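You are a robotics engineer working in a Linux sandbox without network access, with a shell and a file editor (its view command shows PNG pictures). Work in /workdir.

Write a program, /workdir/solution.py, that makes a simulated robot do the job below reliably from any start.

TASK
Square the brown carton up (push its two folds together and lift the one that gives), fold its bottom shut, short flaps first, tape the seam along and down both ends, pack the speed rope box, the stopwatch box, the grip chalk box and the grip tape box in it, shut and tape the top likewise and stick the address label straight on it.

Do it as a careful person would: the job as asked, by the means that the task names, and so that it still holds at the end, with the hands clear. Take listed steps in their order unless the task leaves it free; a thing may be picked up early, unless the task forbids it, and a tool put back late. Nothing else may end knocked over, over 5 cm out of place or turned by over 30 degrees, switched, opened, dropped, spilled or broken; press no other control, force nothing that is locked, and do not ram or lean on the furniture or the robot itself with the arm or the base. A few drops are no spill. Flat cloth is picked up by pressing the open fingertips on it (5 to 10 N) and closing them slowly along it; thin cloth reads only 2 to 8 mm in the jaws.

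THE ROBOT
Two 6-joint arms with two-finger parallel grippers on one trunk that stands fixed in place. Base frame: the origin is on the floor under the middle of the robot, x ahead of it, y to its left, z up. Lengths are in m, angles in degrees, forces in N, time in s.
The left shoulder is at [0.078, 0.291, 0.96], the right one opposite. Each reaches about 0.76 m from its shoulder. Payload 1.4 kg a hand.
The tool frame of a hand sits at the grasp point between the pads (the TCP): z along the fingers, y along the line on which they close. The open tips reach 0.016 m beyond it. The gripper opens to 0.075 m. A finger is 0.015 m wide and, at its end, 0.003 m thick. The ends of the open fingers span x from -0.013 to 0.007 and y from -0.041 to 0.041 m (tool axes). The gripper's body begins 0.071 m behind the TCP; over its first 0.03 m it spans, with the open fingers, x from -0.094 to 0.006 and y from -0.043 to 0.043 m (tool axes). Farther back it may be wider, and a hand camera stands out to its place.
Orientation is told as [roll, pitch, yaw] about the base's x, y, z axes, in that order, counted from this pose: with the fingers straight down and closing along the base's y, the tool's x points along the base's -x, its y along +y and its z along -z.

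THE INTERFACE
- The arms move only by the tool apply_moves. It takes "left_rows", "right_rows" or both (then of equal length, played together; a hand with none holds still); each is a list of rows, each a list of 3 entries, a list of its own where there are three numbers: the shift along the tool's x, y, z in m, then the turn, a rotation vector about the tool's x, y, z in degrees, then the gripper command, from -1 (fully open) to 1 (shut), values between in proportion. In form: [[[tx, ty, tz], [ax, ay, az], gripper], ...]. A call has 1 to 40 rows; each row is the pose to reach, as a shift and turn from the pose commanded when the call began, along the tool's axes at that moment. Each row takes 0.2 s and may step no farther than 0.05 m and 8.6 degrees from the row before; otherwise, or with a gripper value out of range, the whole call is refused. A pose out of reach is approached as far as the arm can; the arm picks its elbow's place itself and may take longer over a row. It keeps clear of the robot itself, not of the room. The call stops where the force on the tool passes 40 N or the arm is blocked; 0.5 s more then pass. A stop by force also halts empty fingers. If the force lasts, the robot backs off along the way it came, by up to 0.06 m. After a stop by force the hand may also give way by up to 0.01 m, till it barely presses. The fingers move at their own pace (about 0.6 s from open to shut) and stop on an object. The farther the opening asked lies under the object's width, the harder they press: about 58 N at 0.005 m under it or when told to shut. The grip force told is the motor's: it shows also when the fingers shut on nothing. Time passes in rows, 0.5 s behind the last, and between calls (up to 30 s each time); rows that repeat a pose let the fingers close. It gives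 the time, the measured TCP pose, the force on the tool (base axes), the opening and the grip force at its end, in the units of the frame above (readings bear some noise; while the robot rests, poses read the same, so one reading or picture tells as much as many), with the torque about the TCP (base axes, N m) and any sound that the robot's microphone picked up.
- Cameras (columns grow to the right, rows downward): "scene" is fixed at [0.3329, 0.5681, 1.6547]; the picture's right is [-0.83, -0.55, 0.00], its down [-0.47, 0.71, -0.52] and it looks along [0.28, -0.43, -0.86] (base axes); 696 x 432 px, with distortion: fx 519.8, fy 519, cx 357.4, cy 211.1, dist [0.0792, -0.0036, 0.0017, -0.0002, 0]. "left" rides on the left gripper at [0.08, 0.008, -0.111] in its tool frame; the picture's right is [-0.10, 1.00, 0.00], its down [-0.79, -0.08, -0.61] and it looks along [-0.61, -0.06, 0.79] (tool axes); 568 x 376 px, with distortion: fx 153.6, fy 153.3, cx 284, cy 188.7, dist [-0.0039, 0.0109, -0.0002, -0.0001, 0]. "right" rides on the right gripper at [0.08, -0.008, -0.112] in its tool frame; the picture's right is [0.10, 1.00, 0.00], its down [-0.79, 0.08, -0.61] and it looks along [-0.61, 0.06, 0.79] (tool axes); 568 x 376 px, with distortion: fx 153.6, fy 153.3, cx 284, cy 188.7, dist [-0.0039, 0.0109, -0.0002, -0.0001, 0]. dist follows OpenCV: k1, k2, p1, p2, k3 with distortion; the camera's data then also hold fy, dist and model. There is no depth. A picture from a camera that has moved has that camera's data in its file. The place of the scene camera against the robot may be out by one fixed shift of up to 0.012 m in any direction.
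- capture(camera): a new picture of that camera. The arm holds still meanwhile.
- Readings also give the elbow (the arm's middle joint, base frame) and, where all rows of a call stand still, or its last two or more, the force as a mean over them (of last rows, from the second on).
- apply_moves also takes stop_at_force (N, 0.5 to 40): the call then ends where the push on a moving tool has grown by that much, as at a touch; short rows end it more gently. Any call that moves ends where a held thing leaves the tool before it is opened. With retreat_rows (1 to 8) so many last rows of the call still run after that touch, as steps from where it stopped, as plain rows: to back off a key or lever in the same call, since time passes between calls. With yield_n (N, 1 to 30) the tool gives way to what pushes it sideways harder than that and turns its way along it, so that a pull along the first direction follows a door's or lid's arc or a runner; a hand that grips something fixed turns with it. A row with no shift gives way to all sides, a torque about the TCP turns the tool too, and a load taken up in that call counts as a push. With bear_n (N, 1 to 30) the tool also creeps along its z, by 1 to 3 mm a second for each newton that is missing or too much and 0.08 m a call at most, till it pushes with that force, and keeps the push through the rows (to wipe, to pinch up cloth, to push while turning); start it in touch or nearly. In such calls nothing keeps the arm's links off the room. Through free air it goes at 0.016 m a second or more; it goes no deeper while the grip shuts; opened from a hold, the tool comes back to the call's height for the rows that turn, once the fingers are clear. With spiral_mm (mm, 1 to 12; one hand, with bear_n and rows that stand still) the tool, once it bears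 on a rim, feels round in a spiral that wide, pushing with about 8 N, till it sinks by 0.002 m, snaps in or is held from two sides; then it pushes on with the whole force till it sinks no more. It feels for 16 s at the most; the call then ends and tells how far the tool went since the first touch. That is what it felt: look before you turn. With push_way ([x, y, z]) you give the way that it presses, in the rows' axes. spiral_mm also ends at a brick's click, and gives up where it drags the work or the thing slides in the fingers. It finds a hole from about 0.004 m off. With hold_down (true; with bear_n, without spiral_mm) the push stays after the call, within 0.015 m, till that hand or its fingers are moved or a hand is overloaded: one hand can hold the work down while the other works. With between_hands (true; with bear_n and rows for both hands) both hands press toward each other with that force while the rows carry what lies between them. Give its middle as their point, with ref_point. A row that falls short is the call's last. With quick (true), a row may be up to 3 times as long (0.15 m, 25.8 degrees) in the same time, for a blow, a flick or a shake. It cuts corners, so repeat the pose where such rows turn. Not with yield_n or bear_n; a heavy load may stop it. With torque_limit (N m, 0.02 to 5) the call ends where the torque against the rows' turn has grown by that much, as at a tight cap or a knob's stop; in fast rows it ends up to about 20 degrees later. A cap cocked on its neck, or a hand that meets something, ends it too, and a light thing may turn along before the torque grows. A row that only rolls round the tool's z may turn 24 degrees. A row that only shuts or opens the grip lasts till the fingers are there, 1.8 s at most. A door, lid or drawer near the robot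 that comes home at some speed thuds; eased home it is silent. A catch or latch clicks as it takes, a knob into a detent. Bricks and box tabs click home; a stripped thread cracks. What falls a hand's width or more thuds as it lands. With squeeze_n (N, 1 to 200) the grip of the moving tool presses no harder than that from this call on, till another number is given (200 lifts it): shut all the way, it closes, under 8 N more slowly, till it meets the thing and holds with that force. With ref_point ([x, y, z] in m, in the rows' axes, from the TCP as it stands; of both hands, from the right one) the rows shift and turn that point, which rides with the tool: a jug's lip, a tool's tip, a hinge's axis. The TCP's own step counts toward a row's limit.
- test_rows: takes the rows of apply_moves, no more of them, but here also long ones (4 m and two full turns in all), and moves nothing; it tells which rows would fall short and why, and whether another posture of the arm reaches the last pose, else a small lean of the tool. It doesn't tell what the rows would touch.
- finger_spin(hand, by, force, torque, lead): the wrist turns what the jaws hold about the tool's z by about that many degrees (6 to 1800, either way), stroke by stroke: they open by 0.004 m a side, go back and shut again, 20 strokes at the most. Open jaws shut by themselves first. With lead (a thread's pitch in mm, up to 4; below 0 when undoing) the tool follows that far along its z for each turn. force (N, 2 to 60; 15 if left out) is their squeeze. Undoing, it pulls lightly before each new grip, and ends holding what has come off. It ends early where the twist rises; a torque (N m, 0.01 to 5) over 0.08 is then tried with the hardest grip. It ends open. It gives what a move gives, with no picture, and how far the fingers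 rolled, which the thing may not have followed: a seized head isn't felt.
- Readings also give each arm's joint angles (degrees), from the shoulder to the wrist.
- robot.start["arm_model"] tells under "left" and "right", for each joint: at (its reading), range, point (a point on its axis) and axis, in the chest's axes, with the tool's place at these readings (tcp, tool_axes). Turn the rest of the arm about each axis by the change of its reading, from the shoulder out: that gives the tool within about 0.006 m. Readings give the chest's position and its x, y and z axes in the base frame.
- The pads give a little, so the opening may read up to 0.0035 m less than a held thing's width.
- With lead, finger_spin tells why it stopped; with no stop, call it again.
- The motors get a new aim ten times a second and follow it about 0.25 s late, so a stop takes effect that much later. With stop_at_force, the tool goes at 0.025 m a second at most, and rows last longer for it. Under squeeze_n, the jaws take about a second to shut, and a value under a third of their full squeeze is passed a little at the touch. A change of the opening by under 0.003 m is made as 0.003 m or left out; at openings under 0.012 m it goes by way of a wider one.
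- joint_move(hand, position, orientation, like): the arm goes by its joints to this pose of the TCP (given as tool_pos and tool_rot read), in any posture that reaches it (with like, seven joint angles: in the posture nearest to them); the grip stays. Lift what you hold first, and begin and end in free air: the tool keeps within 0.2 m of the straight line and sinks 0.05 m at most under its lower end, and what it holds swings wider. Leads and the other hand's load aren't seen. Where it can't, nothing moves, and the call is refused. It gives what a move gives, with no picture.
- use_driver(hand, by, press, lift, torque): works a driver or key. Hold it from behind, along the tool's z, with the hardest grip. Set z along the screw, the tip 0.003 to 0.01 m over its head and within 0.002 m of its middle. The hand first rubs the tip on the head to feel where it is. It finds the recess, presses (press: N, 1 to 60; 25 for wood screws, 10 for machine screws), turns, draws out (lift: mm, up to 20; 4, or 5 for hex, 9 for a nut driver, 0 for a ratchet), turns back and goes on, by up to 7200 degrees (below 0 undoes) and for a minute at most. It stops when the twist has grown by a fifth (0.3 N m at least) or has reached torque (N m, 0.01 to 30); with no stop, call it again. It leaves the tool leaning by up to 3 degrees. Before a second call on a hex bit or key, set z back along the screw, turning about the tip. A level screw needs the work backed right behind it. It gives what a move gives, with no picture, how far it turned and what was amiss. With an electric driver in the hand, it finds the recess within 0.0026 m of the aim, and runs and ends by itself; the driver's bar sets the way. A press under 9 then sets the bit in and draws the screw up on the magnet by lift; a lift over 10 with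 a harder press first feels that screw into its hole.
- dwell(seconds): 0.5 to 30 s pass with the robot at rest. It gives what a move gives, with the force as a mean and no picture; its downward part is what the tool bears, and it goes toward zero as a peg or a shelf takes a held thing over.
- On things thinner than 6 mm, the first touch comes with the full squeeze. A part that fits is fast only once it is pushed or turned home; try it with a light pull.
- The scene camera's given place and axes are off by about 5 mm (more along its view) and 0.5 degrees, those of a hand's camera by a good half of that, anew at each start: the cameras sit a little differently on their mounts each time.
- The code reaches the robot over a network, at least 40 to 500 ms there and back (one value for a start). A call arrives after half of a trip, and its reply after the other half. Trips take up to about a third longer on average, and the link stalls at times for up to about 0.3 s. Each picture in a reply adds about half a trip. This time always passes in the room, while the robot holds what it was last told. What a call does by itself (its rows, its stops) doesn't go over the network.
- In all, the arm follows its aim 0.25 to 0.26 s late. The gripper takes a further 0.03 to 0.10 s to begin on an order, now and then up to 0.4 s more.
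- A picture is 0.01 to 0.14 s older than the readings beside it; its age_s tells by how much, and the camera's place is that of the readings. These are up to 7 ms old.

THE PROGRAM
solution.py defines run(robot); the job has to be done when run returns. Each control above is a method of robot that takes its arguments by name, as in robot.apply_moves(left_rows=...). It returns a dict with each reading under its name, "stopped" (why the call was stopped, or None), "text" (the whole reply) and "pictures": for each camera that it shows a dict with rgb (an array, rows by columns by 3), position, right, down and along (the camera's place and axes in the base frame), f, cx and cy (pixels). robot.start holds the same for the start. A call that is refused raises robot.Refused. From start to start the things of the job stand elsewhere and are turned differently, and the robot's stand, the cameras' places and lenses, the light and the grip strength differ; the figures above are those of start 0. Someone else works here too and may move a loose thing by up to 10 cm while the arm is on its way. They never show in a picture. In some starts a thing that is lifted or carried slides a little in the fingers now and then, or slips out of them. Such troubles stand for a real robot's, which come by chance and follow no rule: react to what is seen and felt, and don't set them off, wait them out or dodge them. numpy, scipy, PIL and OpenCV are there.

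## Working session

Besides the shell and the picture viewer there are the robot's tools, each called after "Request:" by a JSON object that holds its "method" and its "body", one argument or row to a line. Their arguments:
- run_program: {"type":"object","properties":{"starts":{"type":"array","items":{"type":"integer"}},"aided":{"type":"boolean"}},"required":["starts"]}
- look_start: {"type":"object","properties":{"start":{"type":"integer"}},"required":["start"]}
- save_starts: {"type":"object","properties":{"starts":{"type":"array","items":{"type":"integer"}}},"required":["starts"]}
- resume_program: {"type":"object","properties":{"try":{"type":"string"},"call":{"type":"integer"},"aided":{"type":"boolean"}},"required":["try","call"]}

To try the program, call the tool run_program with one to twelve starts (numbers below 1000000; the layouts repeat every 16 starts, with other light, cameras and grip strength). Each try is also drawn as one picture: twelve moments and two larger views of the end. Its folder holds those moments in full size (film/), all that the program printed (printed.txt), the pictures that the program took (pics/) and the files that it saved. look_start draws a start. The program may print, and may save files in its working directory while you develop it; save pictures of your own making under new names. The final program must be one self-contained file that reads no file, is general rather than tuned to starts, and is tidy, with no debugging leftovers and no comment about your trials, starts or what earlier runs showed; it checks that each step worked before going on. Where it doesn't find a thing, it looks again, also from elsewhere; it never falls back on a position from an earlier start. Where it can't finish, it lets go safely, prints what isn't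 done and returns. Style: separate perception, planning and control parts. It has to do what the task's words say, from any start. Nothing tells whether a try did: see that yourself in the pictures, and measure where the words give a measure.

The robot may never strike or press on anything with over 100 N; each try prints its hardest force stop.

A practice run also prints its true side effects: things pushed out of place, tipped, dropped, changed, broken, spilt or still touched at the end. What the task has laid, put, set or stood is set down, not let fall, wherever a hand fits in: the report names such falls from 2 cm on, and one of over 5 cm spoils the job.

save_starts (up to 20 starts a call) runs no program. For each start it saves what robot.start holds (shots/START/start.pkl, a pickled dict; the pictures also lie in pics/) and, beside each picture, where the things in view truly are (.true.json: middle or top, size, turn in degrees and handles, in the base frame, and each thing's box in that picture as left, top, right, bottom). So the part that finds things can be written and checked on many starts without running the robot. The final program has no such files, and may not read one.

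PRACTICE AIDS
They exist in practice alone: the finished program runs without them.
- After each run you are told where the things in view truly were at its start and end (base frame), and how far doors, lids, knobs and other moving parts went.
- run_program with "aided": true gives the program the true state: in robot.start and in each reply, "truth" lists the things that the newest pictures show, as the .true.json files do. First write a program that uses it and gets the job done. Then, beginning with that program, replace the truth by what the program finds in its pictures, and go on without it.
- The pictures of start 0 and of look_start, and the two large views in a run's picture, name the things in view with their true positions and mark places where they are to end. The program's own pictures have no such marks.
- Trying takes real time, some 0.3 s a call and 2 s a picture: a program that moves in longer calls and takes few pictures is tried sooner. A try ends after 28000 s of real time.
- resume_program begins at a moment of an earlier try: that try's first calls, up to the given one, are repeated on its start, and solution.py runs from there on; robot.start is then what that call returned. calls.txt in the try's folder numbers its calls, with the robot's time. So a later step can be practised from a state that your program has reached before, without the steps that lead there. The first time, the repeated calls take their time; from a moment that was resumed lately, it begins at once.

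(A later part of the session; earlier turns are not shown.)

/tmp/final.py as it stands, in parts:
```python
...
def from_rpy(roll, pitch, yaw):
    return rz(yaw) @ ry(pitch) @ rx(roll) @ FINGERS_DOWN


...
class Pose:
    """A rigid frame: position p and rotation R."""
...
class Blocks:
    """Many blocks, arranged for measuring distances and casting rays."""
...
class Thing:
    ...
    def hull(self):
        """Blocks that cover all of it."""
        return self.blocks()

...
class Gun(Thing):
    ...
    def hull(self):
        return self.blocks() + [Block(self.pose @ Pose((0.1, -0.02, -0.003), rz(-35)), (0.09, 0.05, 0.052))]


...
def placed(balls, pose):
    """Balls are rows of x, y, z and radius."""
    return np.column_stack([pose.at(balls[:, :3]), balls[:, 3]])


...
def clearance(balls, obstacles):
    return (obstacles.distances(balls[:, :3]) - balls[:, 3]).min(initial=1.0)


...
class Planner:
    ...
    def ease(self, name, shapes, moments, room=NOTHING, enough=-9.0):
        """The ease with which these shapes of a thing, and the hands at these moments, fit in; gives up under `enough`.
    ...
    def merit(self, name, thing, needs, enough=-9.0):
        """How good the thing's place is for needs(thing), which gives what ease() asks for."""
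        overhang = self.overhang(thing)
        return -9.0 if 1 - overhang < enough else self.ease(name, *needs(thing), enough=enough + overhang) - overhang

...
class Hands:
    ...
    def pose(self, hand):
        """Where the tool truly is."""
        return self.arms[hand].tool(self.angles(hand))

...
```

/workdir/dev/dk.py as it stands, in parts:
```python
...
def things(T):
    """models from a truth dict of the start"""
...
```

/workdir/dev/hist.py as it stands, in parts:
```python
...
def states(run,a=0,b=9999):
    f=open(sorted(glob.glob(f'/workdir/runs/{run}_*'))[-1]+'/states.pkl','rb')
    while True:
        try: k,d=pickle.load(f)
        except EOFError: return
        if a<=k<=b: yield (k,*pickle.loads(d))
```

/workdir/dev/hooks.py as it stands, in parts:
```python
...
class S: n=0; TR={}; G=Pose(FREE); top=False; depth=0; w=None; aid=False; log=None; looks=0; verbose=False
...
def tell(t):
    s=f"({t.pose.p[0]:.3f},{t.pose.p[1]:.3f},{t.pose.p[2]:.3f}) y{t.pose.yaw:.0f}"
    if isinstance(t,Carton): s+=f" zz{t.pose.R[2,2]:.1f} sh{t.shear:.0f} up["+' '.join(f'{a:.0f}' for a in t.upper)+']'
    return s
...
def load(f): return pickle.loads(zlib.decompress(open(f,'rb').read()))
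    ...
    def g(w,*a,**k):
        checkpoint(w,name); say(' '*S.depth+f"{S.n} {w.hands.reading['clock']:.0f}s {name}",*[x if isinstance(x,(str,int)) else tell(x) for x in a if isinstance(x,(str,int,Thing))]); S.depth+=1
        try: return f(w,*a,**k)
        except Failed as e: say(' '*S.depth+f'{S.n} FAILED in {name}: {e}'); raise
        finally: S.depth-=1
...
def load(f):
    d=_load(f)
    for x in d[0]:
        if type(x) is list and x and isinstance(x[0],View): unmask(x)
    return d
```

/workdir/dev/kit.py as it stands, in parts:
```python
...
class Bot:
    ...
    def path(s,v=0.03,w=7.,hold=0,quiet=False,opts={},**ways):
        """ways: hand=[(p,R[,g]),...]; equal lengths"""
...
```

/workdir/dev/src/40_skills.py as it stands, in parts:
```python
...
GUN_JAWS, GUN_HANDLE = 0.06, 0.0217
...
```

```bash
cd /workdir; sed -n 1,251p dev/src/00_geometry.py | head -c 14000; sed -n 915,999p dev/src/40_skills.py; cat dev/src/60_job.py
```

```text
import contextlib
import copy
import functools
import itertools
import math
import re

import cv2
import numpy as np
from scipy.linalg import block_diag
from scipy.spatial.transform import Rotation

# =====================================================================================
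# Geometry: rotations, the arms' kinematics, cameras
# =====================================================================================

HANDS = ("left", "right")
OTHER, SIDE = {"left": "right", "right": "left"}, {"left": -1, "right": 1}
X, Y, Z = np.eye(3)
FREE = np.zeros(3)
SHUT, WIDE, TIP = 0.0, 0.075, 0.016 * Z
FINGERS_DOWN = np.diag([-1.0, 1.0, -1.0])


class Failed(Exception):
    """A step that could not be done or confirmed."""


def vec(*values):
    return np.array(values, float)


def unit(v):
    return np.asarray(v, float) / np.linalg.norm(v)


def wrap(angle, period=360.0):
    return (angle + period / 2) % period - period / 2


def cosd(angle):
    return math.cos(math.radians(angle))


def sind(angle):
    return math.sin(math.radians(angle))


def atand(y, x):
    return math.degrees(math.atan2(y, x))


def rx(a):
    c, s = cosd(a), sind(a)
    return np.array([[1, 0, 0], [0, c, -s], [0, s, c]])


def ry(a):
    c, s = cosd(a), sind(a)
    return np.array([[c, 0, s], [0, 1, 0], [-s, 0, c]])


def rz(a):
    c, s = cosd(a), sind(a)
    return np.array([[c, -s, 0], [s, c, 0], [0, 0, 1]])


def rotation(rotvec):
    return cv2.Rodrigues(np.radians(np.asarray(rotvec, float)))[0]


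def rotvec(R):
    return Rotation.from_matrix(R).as_rotvec(degrees=True)


def from_rpy(roll, pitch, yaw):
    return rz(yaw) @ ry(pitch) @ rx(roll) @ FINGERS_DOWN


def to_rpy(R):
    return Rotation.from_matrix(R @ FINGERS_DOWN).as_euler("xyz", degrees=True)


def axes(z, x):
    """The rotation with this z axis whose x axis lies nearest to x."""
    z = unit(z)
    x = unit(np.asarray(x, float) - z * np.dot(x, z))
    return np.column_stack([x, np.cross(z, x), z])


class Pose:
    """A rigid frame: position p and rotation R."""

    def __init__(self, p, R=np.eye(3)):
        self.p, self.R = np.array(p, float), np.array(R, float)

    def __matmul__(self, other):
        return Pose(self.p + self.R @ other.p, self.R @ other.R)

    def __add__(self, shift):
        return Pose(self.p + shift, self.R)

    def __sub__(self, shift):
        return Pose(self.p - shift, self.R)

    def inverse(self):
        return Pose(-self.R.T @ self.p, self.R.T)

    def at(self, *point):
        """Local points (one as three numbers, or an array of them) in the outer frame."""
        return self.p + np.asarray(point[0] if len(point) == 1 else point, float) @ self.R.T

    def local(self, points):
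        return (np.asarray(points, float) - self.p) @ self.R

    def blend(self, other, t):
        return Pose(self.p + t * (other.p - self.p), self.R @ rotation(t * rotvec(self.R.T @ other.R)))

    def gap(self, other):
        """Distance and angle to another pose."""
        return np.linalg.norm(other.p - self.p), np.linalg.norm(rotvec(self.R.T @ other.R))

    @property
    def yaw(self):
        return atand(self.R[1, 0], self.R[0, 0])


class Arm:
    """Kinematics of one arm, with its calibration. Joint vectors are in degrees: true angles, or readings of them."""

    LOW = vec(-148, -88, 17, -88, 2, -118)
    HIGH = vec(173, 118, 175, 88, 178, 118)
    UPPER, FORE, WRIST = 0.264, vec(-0.06, 0, 0.245), 0.074
    TOOL = vec(0.044, 0, 0.1663)
    FLEX = vec(0.035, 0.035, 0.04, 0.55, 0.7, 0.5)  # degrees for each N m that the motors do not notice

    def __init__(self, name):
        self.name = name
        self.side = SIDE[name]
        self.base = self.nominal_base = Pose((0.06, -0.3 * self.side, 0.96))
        self.offsets = np.zeros(6)
        self.mount = self.nominal_mount = None

    def chain(self, angles, base=None):
        """Shoulder, elbow and the two wrist points, and the tool's pose."""
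        s, base = self.side, base or self.base
        R = base.R @ rz(s * angles[0])
        shoulder = base.p + 0.02 * R[:, 0]
        R = R @ ry(angles[1])
        elbow = shoulder + self.UPPER * R[:, 2]
        R = R @ ry(angles[2])
        wrist = elbow + R @ self.FORE
        R = R @ ry(angles[3])
        cuff = wrist + self.WRIST * R[:, 2]
        R = R @ rx(s * (angles[4] - 90)) @ rz(s * angles[5])
        return np.array([shoulder, elbow, wrist, cuff]), Pose(cuff + R @ self.TOOL, R)

    def tool(self, angles):
        return self.chain(angles)[1]

    def nominal(self, readings):
        """The pose that the robot tells at these readings."""
        return self.chain(readings, self.nominal_base)[1]

    def solve(self, pose):
        """The angles of the elbow-up posture at this pose, or None if it is too far."""
        s = self.side
        w = self.base.local(pose.p - pose.R @ self.TOOL)
        turn = atand(w[1], w[0])
        M = rz(-turn) @ self.base.R.T @ pose.R
        swing, pitch = atand(-M[1, 2], math.hypot(M[0, 2], M[2, 2])), atand(M[0, 2], M[2, 2])
        N = (ry(pitch) @ rx(swing)).T @ M
        r = math.hypot(w[0], w[1]) - 0.02 - self.WRIST * sind(pitch)
        z = w[2] - self.WRIST * cosd(pitch)
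        fore = math.hypot(*self.FORE)
        c = (r * r + z * z - self.UPPER ** 2 - fore ** 2) / (2 * self.UPPER * fore)
        if abs(c) > 1:
            return None
        bend = math.degrees(math.acos(c))
        lift = atand(r, z) - atand(fore * sind(bend), self.UPPER + fore * cosd(bend))
        elbow = bend - atand(self.FORE[0], self.FORE[2])
        return vec(s * turn, lift, elbow, wrap(pitch - lift - elbow), 90 + s * swing, s * atand(N[1, 0], N[0, 0]))

    def jacobian(self, angles):
        """Motion of the tool (linear, angular) for a radian of each joint."""
        (shoulder, elbow, wrist, cuff), tool = self.chain(angles)
        pitch = self.base.R @ rz(self.side * angles[0])[:, 1]
        swing = np.cross(pitch, unit(cuff - wrist))
        points = np.array([self.base.p, shoulder, elbow, wrist, cuff, cuff])
        turns = np.array([self.side * Z, pitch, pitch, pitch, self.side * swing, self.side * tool.R[:, 2]])
        return np.hstack([np.cross(turns, tool.p - points), turns]).T

    def weight(self, angles):
        """The torques with which the motors bear the arm itself."""
        joints, tool = self.chain(angles)
        points = np.vstack([(joints[1:] + joints[:-1]) / 2, joints[3], tool.at(-0.035, 0, -0.1)])
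        wrenches = vec(11.8, 8.8, 4.4, 3.4, 7.4)[:, None] * np.hstack([np.tile(Z, (5, 1)), np.cross(points - tool.p, Z)])
        return np.r_[0, np.triu(self.jacobian(angles).T[1:] @ wrenches.T).sum(1)]

    def margin(self, angles):
        """Degrees left to the nearest joint limit, or the like to the trunk and to a straight elbow; negative if out of reach."""
        if angles is None:
            return -99.0
        readings = angles - self.offsets
        joints, tool = self.chain(readings, self.nominal_base)
        points = np.vstack([joints[2:], tool.at([(0.08, 0, -0.125), (-0.06, 0.03, -0.09), (-0.06, -0.03, -0.09)])])
        points[:, 1] = abs(points[:, 1])
        trunk = np.linalg.norm(np.maximum(points - (0.103, 0.267, 0.83), 0), axis=1) - (0.11, 0.101, 0.085, 0.115, 0.115)
        return min((readings - self.LOW).min(), (self.HIGH - readings).min(), 300 * trunk.min(), (readings[2] - 27) / 3)

    def reaches(self, pose):
        return self.margin(self.solve(pose))

    def eased(self, pose, margin=3.0):
        """The pose, leaning about the fingertips toward the shoulder as little as it takes to be within reach."""
        across, tips = unit(np.cross(pose.p - self.base.p, Z)), pose.at(TIP)
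        for lean in range(0, 41, 2):
            R = rotation(lean * across) @ pose.R
            if self.reaches(Pose(tips - R @ TIP, R)) >= margin:
                return Pose(tips - R @ TIP, R)
        return pose


class Camera:
    """The pose and the lens with which a picture was taken."""

    def __init__(self, picture):
        u, _, v = np.linalg.svd(np.column_stack([picture["right"], picture["down"], picture["along"]]))
        self.pose = Pose(picture["position"], u @ v)
        self.K = np.array([[picture["f"], 0, picture["cx"]], [0, picture.get("fy", picture["f"]), picture["cy"]], [0, 0, 1]])
        self.dist = np.array(picture.get("dist", [0] * 5), float)

    def project(self, points):
        """Pixels of these points; those far off the camera's axis come out far off the picture."""
        c = self.pose.local(points)
        ahead = c[..., 2] > 0.35 * np.linalg.norm(c, axis=-1)
        x, y = np.moveaxis(c[..., :2] / np.where(ahead, c[..., 2], 1.0)[..., None], -1, 0)
        k1, k2, p1, p2, k3 = self.dist
        r = x * x + y * y
        gain = 1 + r * (k1 + r * (k2 + r * k3))
        u = x * gain + 2 * p1 * x * y + p2 * (r + 2 * x * x)
        v = y * gain + p1 * (r + 2 * y * y) + 2 * p2 * x * y
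        pixels = np.stack([u * self.K[0, 0] + self.K[0, 2], v * self.K[1, 1] + self.K[1, 2]], -1)
        return np.where(ahead[..., None], pixels, -1e4)

    def bearings(self, pixels):
        """Unit rays of these pixels in the camera's own frame."""
        points = np.asarray(pixels, float).reshape(-1, 1, 2)
        n = cv2.undistortPointsIter(points, self.K, self.dist, None, None, (3, 40, 1e-7)).reshape(-1, 2)
        rays = np.column_stack([n, np.ones(len(n))])
        return rays / np.linalg.norm(rays, axis=1, keepdims=True)
    place = place_carton()
    for name in itertools.filterfalse(lambda name: name in worker.packed, Packing.ORDER * 2):  # twice, should one get out again
        with contextlib.suppress(Failed):  # without room on the floor, a box comes to rest on the others
            if name == Packing.CHALK:
                worker.until(lambda: packing().room_beside_rope() > 0.094, lambda: shove_rope(worker),
                             "shove the rope to the wall")
            if name == Packing.WATCH:
                worker.until(lambda: packing().gap()[1] > 0.072, lambda: part_boxes(worker), "part the boxes", 2)
        worker.until(lambda: name in worker.packed, act, f"pack the {name}", 8)


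# =====================================================================================
# The job: the label
# =====================================================================================

def label_taking(label):
    """The right hand at the label that stands out of the feeder, and on its way back."""
    stages = ((0, 0), (0.02, 0.003), (0.05, 0.008), (0.09, 0.02))
    return [Way(label.pose @ label_grasp(25) + label.pose.R @ (-far, 0, high), SHUT) for far, high in stages]


def labelling_needs(worker, carton):
    place, taking = label_place(carton), [{"right": way} for way in label_taking(worker.things["label feeder"].label())]
    laying = {"right": Way(place @ label_grasp(35), SHUT), "left": label_press(place)}
    return [carton], [laying, side_hold(carton)], worker.planner.room_for([], taking)


def take_label(worker):
    hands, back = worker.hands, -worker.things["label feeder"].pose.R[:, 0]
    worker.go(right=Way(label_taking(worker.things["label feeder"].label())[0].pose, 0.03) + (0.05 * back + 0.06 * Z))
    label = worker.confirm("label feeder", "right").label()
    at, *away = label_taking(label)
    worker.descend("right", at.pose, 0.04 * back)
    worker.cargo["right"] = Cargo("address label", label, label_grasp(0), hands.grip("right", 15))
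    hands.move("right", *away, speed=0.03, rest=2)
    if lies_there(label, [worker.picture("right")], worker.things["label feeder"].blocks()[:1]):
        worker.release("right", None)
        raise Failed("the label stayed on the feeder")


def lay_label(worker):
    """The left fingertip tacks the label's free end down before the jaws let go."""
    hands, tilt = worker.hands, label_grasp(35) @ label_grasp(0).inverse()
    shown, views = Label(label_shown(worker.carton)), []
    worker.go(right=Way(shown.pose @ worker.cargo["right"].grasp, loose=True))
    for _ in range(2):
        views.append(worker.view("left", np.vstack([shown.corners()] * 4 + [worker.carton.corners()[:32]]), [], views,
                                 shown.pose.R[:, 2]))
    place = label_place(worker.look("carton", hands=["left"], views=views))
    pose = place @ tilt @ worker.check_cargo("right", views) + 0.008 * Z
    worker.go(right=Way(pose + 0.045 * Z, loose=True))
    worker.go(left=label_press(place) + (0.05 * Z + 0.06 * Y))
    worker.descend("right", pose, 0.035 * Z)
    hands.move("left", label_press(place) + 0.02 * Z, label_press(place), Way(push=-5 * Z), speed=0.05, rest=3)
    worker.release("right", Label(place))
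    hands.set_jaws("right", 0.012)
    hands.move("right", pose - 0.03 * place.R[:, 0], speed=0.03)
    hands.shift("right", 0.08 * Z - 0.03 * Y)
    worker.park("right")


def press_label(worker):
    hands, place = worker.hands, worker.things["address label"].pose
    if hands.target("left").gap(label_press(place).pose)[0] > 0.03:
        worker.go(left=label_press(place) + 0.04 * Z)
    for x, y in ((0, 0), (-0.028, 0.015), (-0.028, -0.015), (0.03, -0.015), (0.03, 0.015)):
        hands.move("left", Way(push=FREE), Way(hands.target("left")) + 0.012 * Z, label_press(place, x, y) + 0.012 * Z,
                   label_press(place, x, y), Way(push=-5 * Z), speed=0.05, rest=2)
    hands.move("left", Way(push=FREE), label_press(place) + 0.07 * Z)
    return worker.look("address label")


def stick_label(worker):
    pressed = []

    def laid():
        label = worker.things.get("address label")
        return label is not None and worker.carton.surrounds(label.pose.p) and label.pose.p[2] > worker.carton.pose.p[2] + 0.04

    wish = worker.carton.put(*worker.carton.pose.p[:2], 0)
    bring(worker, wish, functools.partial(labelling_needs, worker), slide_by_the_sides, (0, -10, 10, -20, 20), 0.8)
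    worker.until(laid, lambda: (lay_label if worker.cargo else take_label)(worker), "lay the label on", 6)
    worker.until(lambda: pressed, lambda: pressed.append(press_label(worker)), "press the label down", 2)
    if abs(wrap(pressed[0].pose.yaw - worker.carton.heading, 180)) > 6:
        raise Failed("the label is not straight")


# =====================================================================================
# The job as a whole
# =====================================================================================

STEPS = (("finding the things", Worker.survey), ("squaring the carton up", square_up), ("folding the bottom shut", fold_bottom),
         ("taping the bottom", tape_bottom), ("turning the carton over", turn_over), ("packing the boxes", pack),
         ("folding the top shut", fold_top), ("taping the top", tape_top), ("putting the tape gun back", return_gun),
         ("sticking the label on", stick_label))


def run(robot):
    worker = Worker(robot)
    for k, (_, step) in enumerate(STEPS):
        try:
            step(worker)
        except Exception as trouble:
            print(f"Stopped: {trouble}. Not done: {', '.join(what for what, _ in STEPS[k:])}.")
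            break
    worker.finish()
```

```bash
cd /workdir/dev; ./tr.sh 116_start89 335 400; ./m.sh 362 376 116_start89; ls ../runs/116_start89; cat ../runs/116_start89/printed.txt | head -20; grep -n "def search" -A45 src/08_seeing.py
```

```text
 ~339 carton 3v (.433,-.064,.846) y-27 sh90 up[91 91 90 91] sup0.70 ERR 1,-1,0 y0.3 sh0 up[1 1 0 1]
 339 857s take_gun
 ~341 tape gun 1v (.425,-.418,.749) y61 sup0.80 ERR 2,-3,0 y0.3
 348 880s run_gun_along
 ~352 cargo tape gun moved [1. 0. 0.] [0. 0. 0.] sup0.46 ERR(tool) [4. 2. 2.] tilt 92 mine 91
 !! 354 ['heard: rip']
 !! 355 ['heard: rip']
 !! 356 ['heard: rip, rip, rip']
 !! 359 ['heard: rip, rip, rip']
 !! 360 ['heard: rip']
 !! 361 ['heard: rip']
 !! 364 ['heard: snap']
 367 952s put_gun (.425,-.418,.749) y61
 !! 369 apply_moves stopped in row 31 (right hand): the held thing left the tool
 371 FAILED in put_gun: stopped in row 31 (right hand): the held thing left the tool
 371 964s recover
 ~379 carton 2v (.431,-.064,.846) y-28 sh90 up[91 81 90 81] sup0.56 ERR -1,-1,0 y0.1 sh0 up[1 -9 0 -9]
 ~383 tape gun 2v (.493,-.419,.749) y67 sup0.47 ERR -43,-29,-1 y-82.2 TILT 2
 ~388 carton 2v (.432,-.064,.846) y-27 sh90 up[91 85 90 87] sup0.59 ERR 0,0,0 y0.4 sh0 up[1 -5 0 -3]
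 ~388 judge_tape True 0.0
388 1011s turn_over
 388 1011s slide_by_the_sides (.420,-.070,.846) y0 sh90 up[90 90 90 90]
 388 1011s farthest_hold (.420,-.070,.846) y0 sh90 up[90 90 90 90]
 ~397 carton 2v (.422,-.070,.846) y0 sh90 up[90 90 90 90] sup0.64 ERR 1,0,0 y0.2 sh0 up[0 0 0 0]
 397 1033s tumble_once
362 play:687 l [4 2 -1] F[-1 1 -12] r [0 2 3] F[3 -2 1] w21.7 | gun[-1 0 -1] r0 t90 [.399,-.134,.846] y-28 t90 bbf=90 fbf=90 lbf=90 lw=90 rbf=90
363 play:687 l [4 2 -1] F[-1 1 -12] r [-1 2 3] F[3 -2 1] w21.7 | gun[-1 0 -1] r1 t90 [.399,-.134,.846] y-28 t90 bbf=90 fbf=90 lbf=90 lw=90 rbf=90
364 play:687 l [5 2 0] F[-1 1 -12] r [0 2 2] F[5 0 0] w21.7 | gun[-2 0 -1] r1 t90 [.399,-.134,.846] y-28 t90 bbf=90 fbf=90 lbf=90 lw=90 rbf=90
365 play:687 l [3 0 -1] F[1 -1 -13] r [1 2 6] F[0 1 0] w21.7 | gun[-1 0 -1] r1 t90 [.399,-.134,.846] y-28 t90 bbf=90 fbf=90 lbf=90 lw=90 rbf=90
366 run_gun:712 l [2 -1 3] F[0 -1 -1] | gun[-1 0 -2] r1 t90 [.399,-.134,.846] y-28 t90 bbf=90 fbf=90 lbf=90 lw=90 rbf=90
367 put_gun:732 l [-1 -1 1] F[0 0 0] | gun[-2 0 -2] r1 t90 [.399,-.134,.846] y-28 t90 bbf=90 fbf=90 lbf=90 lw=90 rbf=90
368 put_gun:618 r [1 1 7] F[0 0 1] w21.7 | gun[-1 0 -1] r1 t90 [.399,-.134,.846] y-28 t90 bbf=90 fbf=90 lbf=90 lw=90 rbf=90
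369 put_gun:618 r [-31 -33 -169] F[14 -8 -6] | gun[49 0 -249] r-44 t2 [.399,-.134,.846] y-28 t90 fbf=90 rbf=90
372 tape_se:742 r [-1 -2 -1] F[0 0 0] | [.399,-.134,.846] y-28 t90 fbf=90 rbf=90
373 tape_se:742 r [0 -2 2] F[-1 0 1] | [.399,-.134,.846] y-28 t90 fbf=90 rbf=90
374 tape_se:742 l [0 1 0] F[0 0 0] | [.399,-.134,.846] y-28 t90 fbf=90 rbf=90
375 tape_se:742 l [0 2 1] F[-1 1 1] | [.399,-.134,.846] y-28 t90 bbf=90 fbf=90 lbf=90 lw=90 rbf=90
calls.txt
film
film.png
lens.pkl
looks
moves.txt
pics
printed.txt
solution.py
states.pkl
trace.txt
While trying to square the carton up: stopped in row 9 (right hand): the force on the tool passed its limit at 40 N (the readings are from after the stop); the commanded pose is now the measured one
While trying to square the carton up: stopped in row 6 (right hand): the held thing left the tool; the commanded pose is now the measured one
While trying to tape the seam: stopped in row 31 (right hand): the held thing left the tool; the commanded pose is now the measured one
While trying to pack the grip chalk box: stopped in row 6 (right hand): the held thing left the tool; the commanded pose is now the measured one
While trying to move the grip chalk box: the grip chalk box is out of reach
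While trying to move the grip chalk box: the grip chalk box is out of reach
While trying to move the grip chalk box: the grip chalk box is out of reach
While trying to move the grip chalk box: the grip chalk box is out of reach
While trying to move the grip chalk box: the grip chalk box is out of reach
While trying to move the grip chalk box: the grip chalk box is out of reach
While trying to move the grip chalk box: the grip chalk box is out of reach
While trying to pack the grip chalk box: could not move the grip chalk box
While trying to move the grip chalk box: the grip chalk box is out of reach
While trying to move the grip chalk box: the grip chalk box is out of reach
While trying to move the grip chalk box: the grip chalk box is out of reach
While trying to move the grip chalk box: the grip chalk box is out of reach
While trying to move the grip chalk box: the grip chalk box is out of reach
While trying to move the grip chalk box: the grip chalk box is out of reach
While trying to move the grip chalk box: the grip chalk box is out of reach
While trying to move the grip chalk box: the grip chalk box is out of reach
299:def search(thing, views, extent, turns, places=3, each=4):
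300-    """Guesses at which the thing's colours fill its shape and end there, some for each of the best places.
301-
302-    They lie within an extent (x, y) about its pose, and among these turns."""
303-    cell, layer = 0.005, 0.025
304-    parts = [(b.material, b.inner_points(0.012) - thing.pose.p * (1, 1, 0)) for b in thing.marks()]
305-    reach = int(max(np.linalg.norm(points[:, :2], axis=1).max() for _, points in parts) / cell) + 7
306-    xs, ys = [np.arange(-int(half / cell) - reach, int(half / cell) + reach + 1) * cell for half in extent]
307-    plane = np.stack(np.meshgrid(xs, ys, [0], indexing="ij"), -1)[:, :, 0] + thing.pose.p * (1, 1, 0)
308-    slices = {}
309-    for material, points in parts:
310-        for level in set(np.round(points[:, 2] / layer)):
311-            slices.setdefault((material, level), []).append(points[np.round(points[:, 2] / layer) == level])
312-    scores = np.zeros((len(turns), len(xs) - 2 * reach, len(ys) - 2 * reach))
313-    for (material, _), points in slices.items():
314-        points = np.vstack(points)
315-        level, votes, seen = plane + Z * points[:, 2].mean(), 0, 0
316-        for view in views:
317-            pixels = view.project(level)
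318-            shows = view.shows(level, pixels)
319-            votes, seen = votes + shows * view.likeness(material, pixels), seen + shows
320-        votes = ((votes + 0.1) / (seen + 1)).astype(np.float32)
321-        for k, turn in enumerate(turns):
322-            cells = np.round((points @ rz(turn).T)[:, :2] / cell).astype(int) + reach
323-            stamp = np.zeros((2 * reach + 1, 2 * reach + 1), np.float32)
324-            np.add.at(stamp, tuple(cells.T), 1)
325-            ring = np.subtract(*[cv2.dilate(np.sign(stamp), np.ones((size, size))) for size in (11, 7)])
326-            scores[k] += cv2.matchTemplate(votes, stamp - ring * np.float32(0.5 * len(points) / ring.sum()), cv2.TM_CCORR)
327-    scores /= sum(len(points) for _, points in parts)
328-    for _ in range(places):
329-        guesses, around = [], np.unravel_index(scores.argmax(), scores.shape)[1:]
330-        for _ in range(each):
331-            k, i, j = np.unravel_index(scores.argmax(), scores.shape)
332-            guesses.append(thing.varied(xs[i + reach], ys[j + reach], turns[k]).but(filled=scores[k, i, j]))
333-            scores[abs(np.array(turns) - turns[k]) < 16, max(i - 3, 0):i + 4, max(j - 3, 0):j + 4] = 0
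334-        scores[:, max(around[0] - 12, 0):around[0] + 13, max(around[1] - 12, 0):around[1] + 13] = 0
335-        yield guesses
336-
337-
338-def hulls(things):
339-    return [block for thing in things for block in thing.hull()]
340-
341-
342-def by_score(thing):
343-    return thing.score
344-
```

```bash
cd /workdir/dev; export OMP_NUM_THREADS=1 OPENBLAS_NUM_THREADS=1; cat ed.py; cat > /tmp/g2.py <<'E'
import sys; sys.path.insert(0,'/workdir/dev')
from hooks import *
for d in sorted(glob.glob('/workdir/runs/11[0-9]_*'))+sorted(glob.glob('/workdir/runs/10[5-9]_*')):
    if not os.path.exists(d+'/states.pkl'): continue
    f=open(d+'/states.pkl','rb'); out=[]
    try:
        while True:
            k,nm,b=pickle.load(f)
            if nm in('shift_gun','put_gun'):
                w=pickle.loads(b)[0]; g=w.things.get('tape gun')
                if nm=='shift_gun' and g:
                    e=w.planner.ease('tape gun',[],[{'right':Way(g.pose@GUN_CARRYING_GRASP,GUN_JAWS)}]); h=w.homes.get('tape gun',g)
                    e2=w.planner.merit('tape gun',h,lambda g:([g],[{'right':Way(g.pose@GUN_CARRYING_GRASP,GUN_JAWS)}]))
                    out.append(f"{tell(g)[:13]} y{g.pose.yaw:.0f} e{e:.2f} h{e2:.2f}")
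    except EOFError: pass
    except Exception as e: out.append(str(e)[:40])
    if out: print(d[14:],*out,sep=' | ')
for lean in (-40,-30,-20,-10,0,10,20,30,40):
    print(lean,[round(clearance(placed(np.vstack([BODY_BALLS,FINGER_BALLS+(0,.03,0,0),(FINGER_BALLS+(0,.03,0,0))*(1,-1,1,1)]),Pose((x,-0.0177,-0.005),from_rpy(0,lean,flip))),Blocks(Gun(Pose(FREE)).hull()[1:])),3) for flip in (0,180) for x in (-0.06,-0.07)])
E
python /tmp/g2.py
```

```text
"""helpers for editing the sources"""
import re
def sub(f,old,new,n=1):
    p=[x for x in __import__('glob').glob('/workdir/dev/src/*.py') if f in x][0]; s=open(p).read()
    assert s.count(old)>=1 and (n!=1 or s.count(old)==1),(f,old,s.count(old)); open(p,'w').write(s.replace(old,new))
def put(f,head,new):
    """replaces the def/class that begins with head"""
    p=[x for x in __import__('glob').glob('/workdir/dev/src/*.py') if f in x][0]; s=open(p).read()
    ms=list(re.finditer(r'^( *)'+re.escape(head),s,re.M)); assert len(ms)==1,(head,len(ms)); m=ms[0]; ind=len(m.group(1))
    e=re.compile(r'\n+ {0,%d}[^ \n]'%ind).search(s,m.end()); end=e.start() if e else len(s.rstrip('\n'))
    start=m.start()
    if not new.strip(): start=len(s[:start].rstrip('\n'))
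    open(p,'w').write(s[:start]+new.strip('\n')+s[end:])
111_start35 | (0.515,-0.417 y2 e1.00 h1.00
111_start37 | (0.485,-0.465 y-6 e1.00 h1.00
111_start38 | (0.406,-0.422 y12 e1.00 h1.00 | (0.411,-0.421 y60 e1.00 h1.00
111_start40 | (0.514,-0.380 y16 e1.00 h1.00 | (0.473,-0.376 y59 e1.00 h1.00
111_start41 | (0.412,-0.423 y11 e1.00 h1.00 | (0.419,-0.417 y60 e1.00 h1.00
111_start42 | (0.586,-0.493 y6 e1.00 h1.00
111_start44 | (0.444,-0.575 y23 e-1.57 h-1.57 | (0.460,-0.462 y54 e-0.42 h-1.57 | (0.465,-0.468 y54 e-0.90 h-1.57 | (0.473,-0.454 y49 e0.72 h-1.57
111_start45 | (0.450,-0.407 y17 e1.00 h1.00 | (0.454,-0.404 y59 e1.00 h1.00
111_start46 | (0.537,-0.499 y10 e1.00 h1.00 | (0.464,-0.424 y59 e1.00 h1.00
112_start48 | (0.558,-0.450 y11 e1.00 h1.00 | (0.463,-0.432 y57 e1.00 h1.00
112_start49 | (0.492,-0.582 y-7 e0.68 h-0.60
112_start50 | (0.463,-0.476 y11 e1.00 h1.00 | (0.472,-0.421 y60 e1.00 h1.00
112_start52 | (0.561,-0.492 y7 e1.00 h1.00 | (0.481,-0.429 y57 e1.00 h1.00
112_start53 | (0.484,-0.465 y-6 e1.00 h1.00 | (0.465,-0.431 y59 e1.00 h1.00
112_start55 | (0.508,-0.470 y1 e1.00 h1.00 | (0.469,-0.415 y59 e1.00 h1.00
112_start58 | (0.586,-0.493 y6 e1.00 h1.00 | (0.464,-0.425 y60 e1.00 h1.00
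112_start59 | (0.516,-0.430 y6 e1.00 h1.00 | (0.460,-0.427 y58 e1.00 h1.00
112_start63 | (0.496,-0.519 y22 e0.76 h0.76 | (0.459,-0.429 y61 e1.00 h0.82
116_start80 | (0.557,-0.450 y11 e1.00 h1.00 | (0.466,-0.436 y54 e1.00 h1.00
116_start81 | (0.492,-0.581 y-7 e0.73 h-0.55 | (0.461,-0.463 y46 e0.58 h-0.37
116_start83 | (0.515,-0.418 y2 e1.00 h1.00 | (0.457,-0.417 y60 e1.00 h1.00
116_start85 | (0.484,-0.465 y-6 e1.00 h1.00 | (0.464,-0.430 y58 e1.00 h1.00
116_start88 | (0.514,-0.381 y16 e1.00 h1.00 | (0.465,-0.382 y58 e1.00 h1.00
116_start89 | (0.412,-0.423 y11 e1.00 h1.00
116_start90 | (0.587,-0.493 y6 e1.00 h1.00 | (0.454,-0.429 y59 e1.00 h1.00
116_start93 | (0.450,-0.407 y17 e1.00 h1.00 | (0.452,-0.403 y60 e1.00 h1.00
116_start94 | (0.537,-0.499 y10 e1.00 h1.00 | (0.465,-0.424 y60 e1.00 h1.00
105_start16 | 'Worker' object has no attribute 'homes'
105_start17 | 'Worker' object has no attribute 'homes'
105_start18 | 'Worker' object has no attribute 'homes'
105_start19 | 'Worker' object has no attribute 'homes'
105_start21 | 'Worker' object has no attribute 'homes'
105_start23 | 'Worker' object has no attribute 'homes'
105_start26 | 'Worker' object has no attribute 'homes'
106_start20 | (0.561,-0.491 y7 e1.00 h1.00 | (0.481,-0.423 y56 e1.00 h1.00
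106_start24 | (0.514,-0.380 y16 e1.00 h1.00
106_start25 | (0.412,-0.422 y11 e1.00 h1.00
106_start27 | (0.516,-0.430 y6 e1.00 h1.00 | (0.463,-0.427 y58 e1.00 h1.00
106_start28 | (0.444,-0.574 y23 e-1.57 h-1.57
106_start29 | (0.450,-0.407 y17 e1.00 h1.00
106_start30 | (0.536,-0.499 y10 e1.00 h1.00
106_start31 | (0.496,-0.519 y23 e0.77 h0.77 | (0.476,-0.414 y61 e1.00 h0.88
-40 [np.float64(0.031), np.float64(0.041), np.float64(-0.017), np.float64(-0.018)]
-30 [np.float64(0.03), np.float64(0.039), np.float64(0.006), np.float64(0.006)]
-20 [np.float64(0.021), np.float64(0.03), np.float64(0.026), np.float64(0.029)]
-10 [np.float64(0.013), np.float64(0.021), np.float64(0.033), np.float64(0.043)]
0 [np.float64(0.004), np.float64(0.013), np.float64(0.039), np.float64(0.049)]
10 [np.float64(-0.004), np.float64(0.005), np.float64(0.037), np.float64(0.047)]
20 [np.float64(-0.01), np.float64(-0.005), np.float64(0.035), np.float64(0.045)]
30 [np.float64(-0.018), np.float64(-0.017), np.float64(0.033), np.float64(0.043)]
40 [np.float64(-0.033), np.float64(-0.034), np.float64(0.031), np.float64(0.041)]
```

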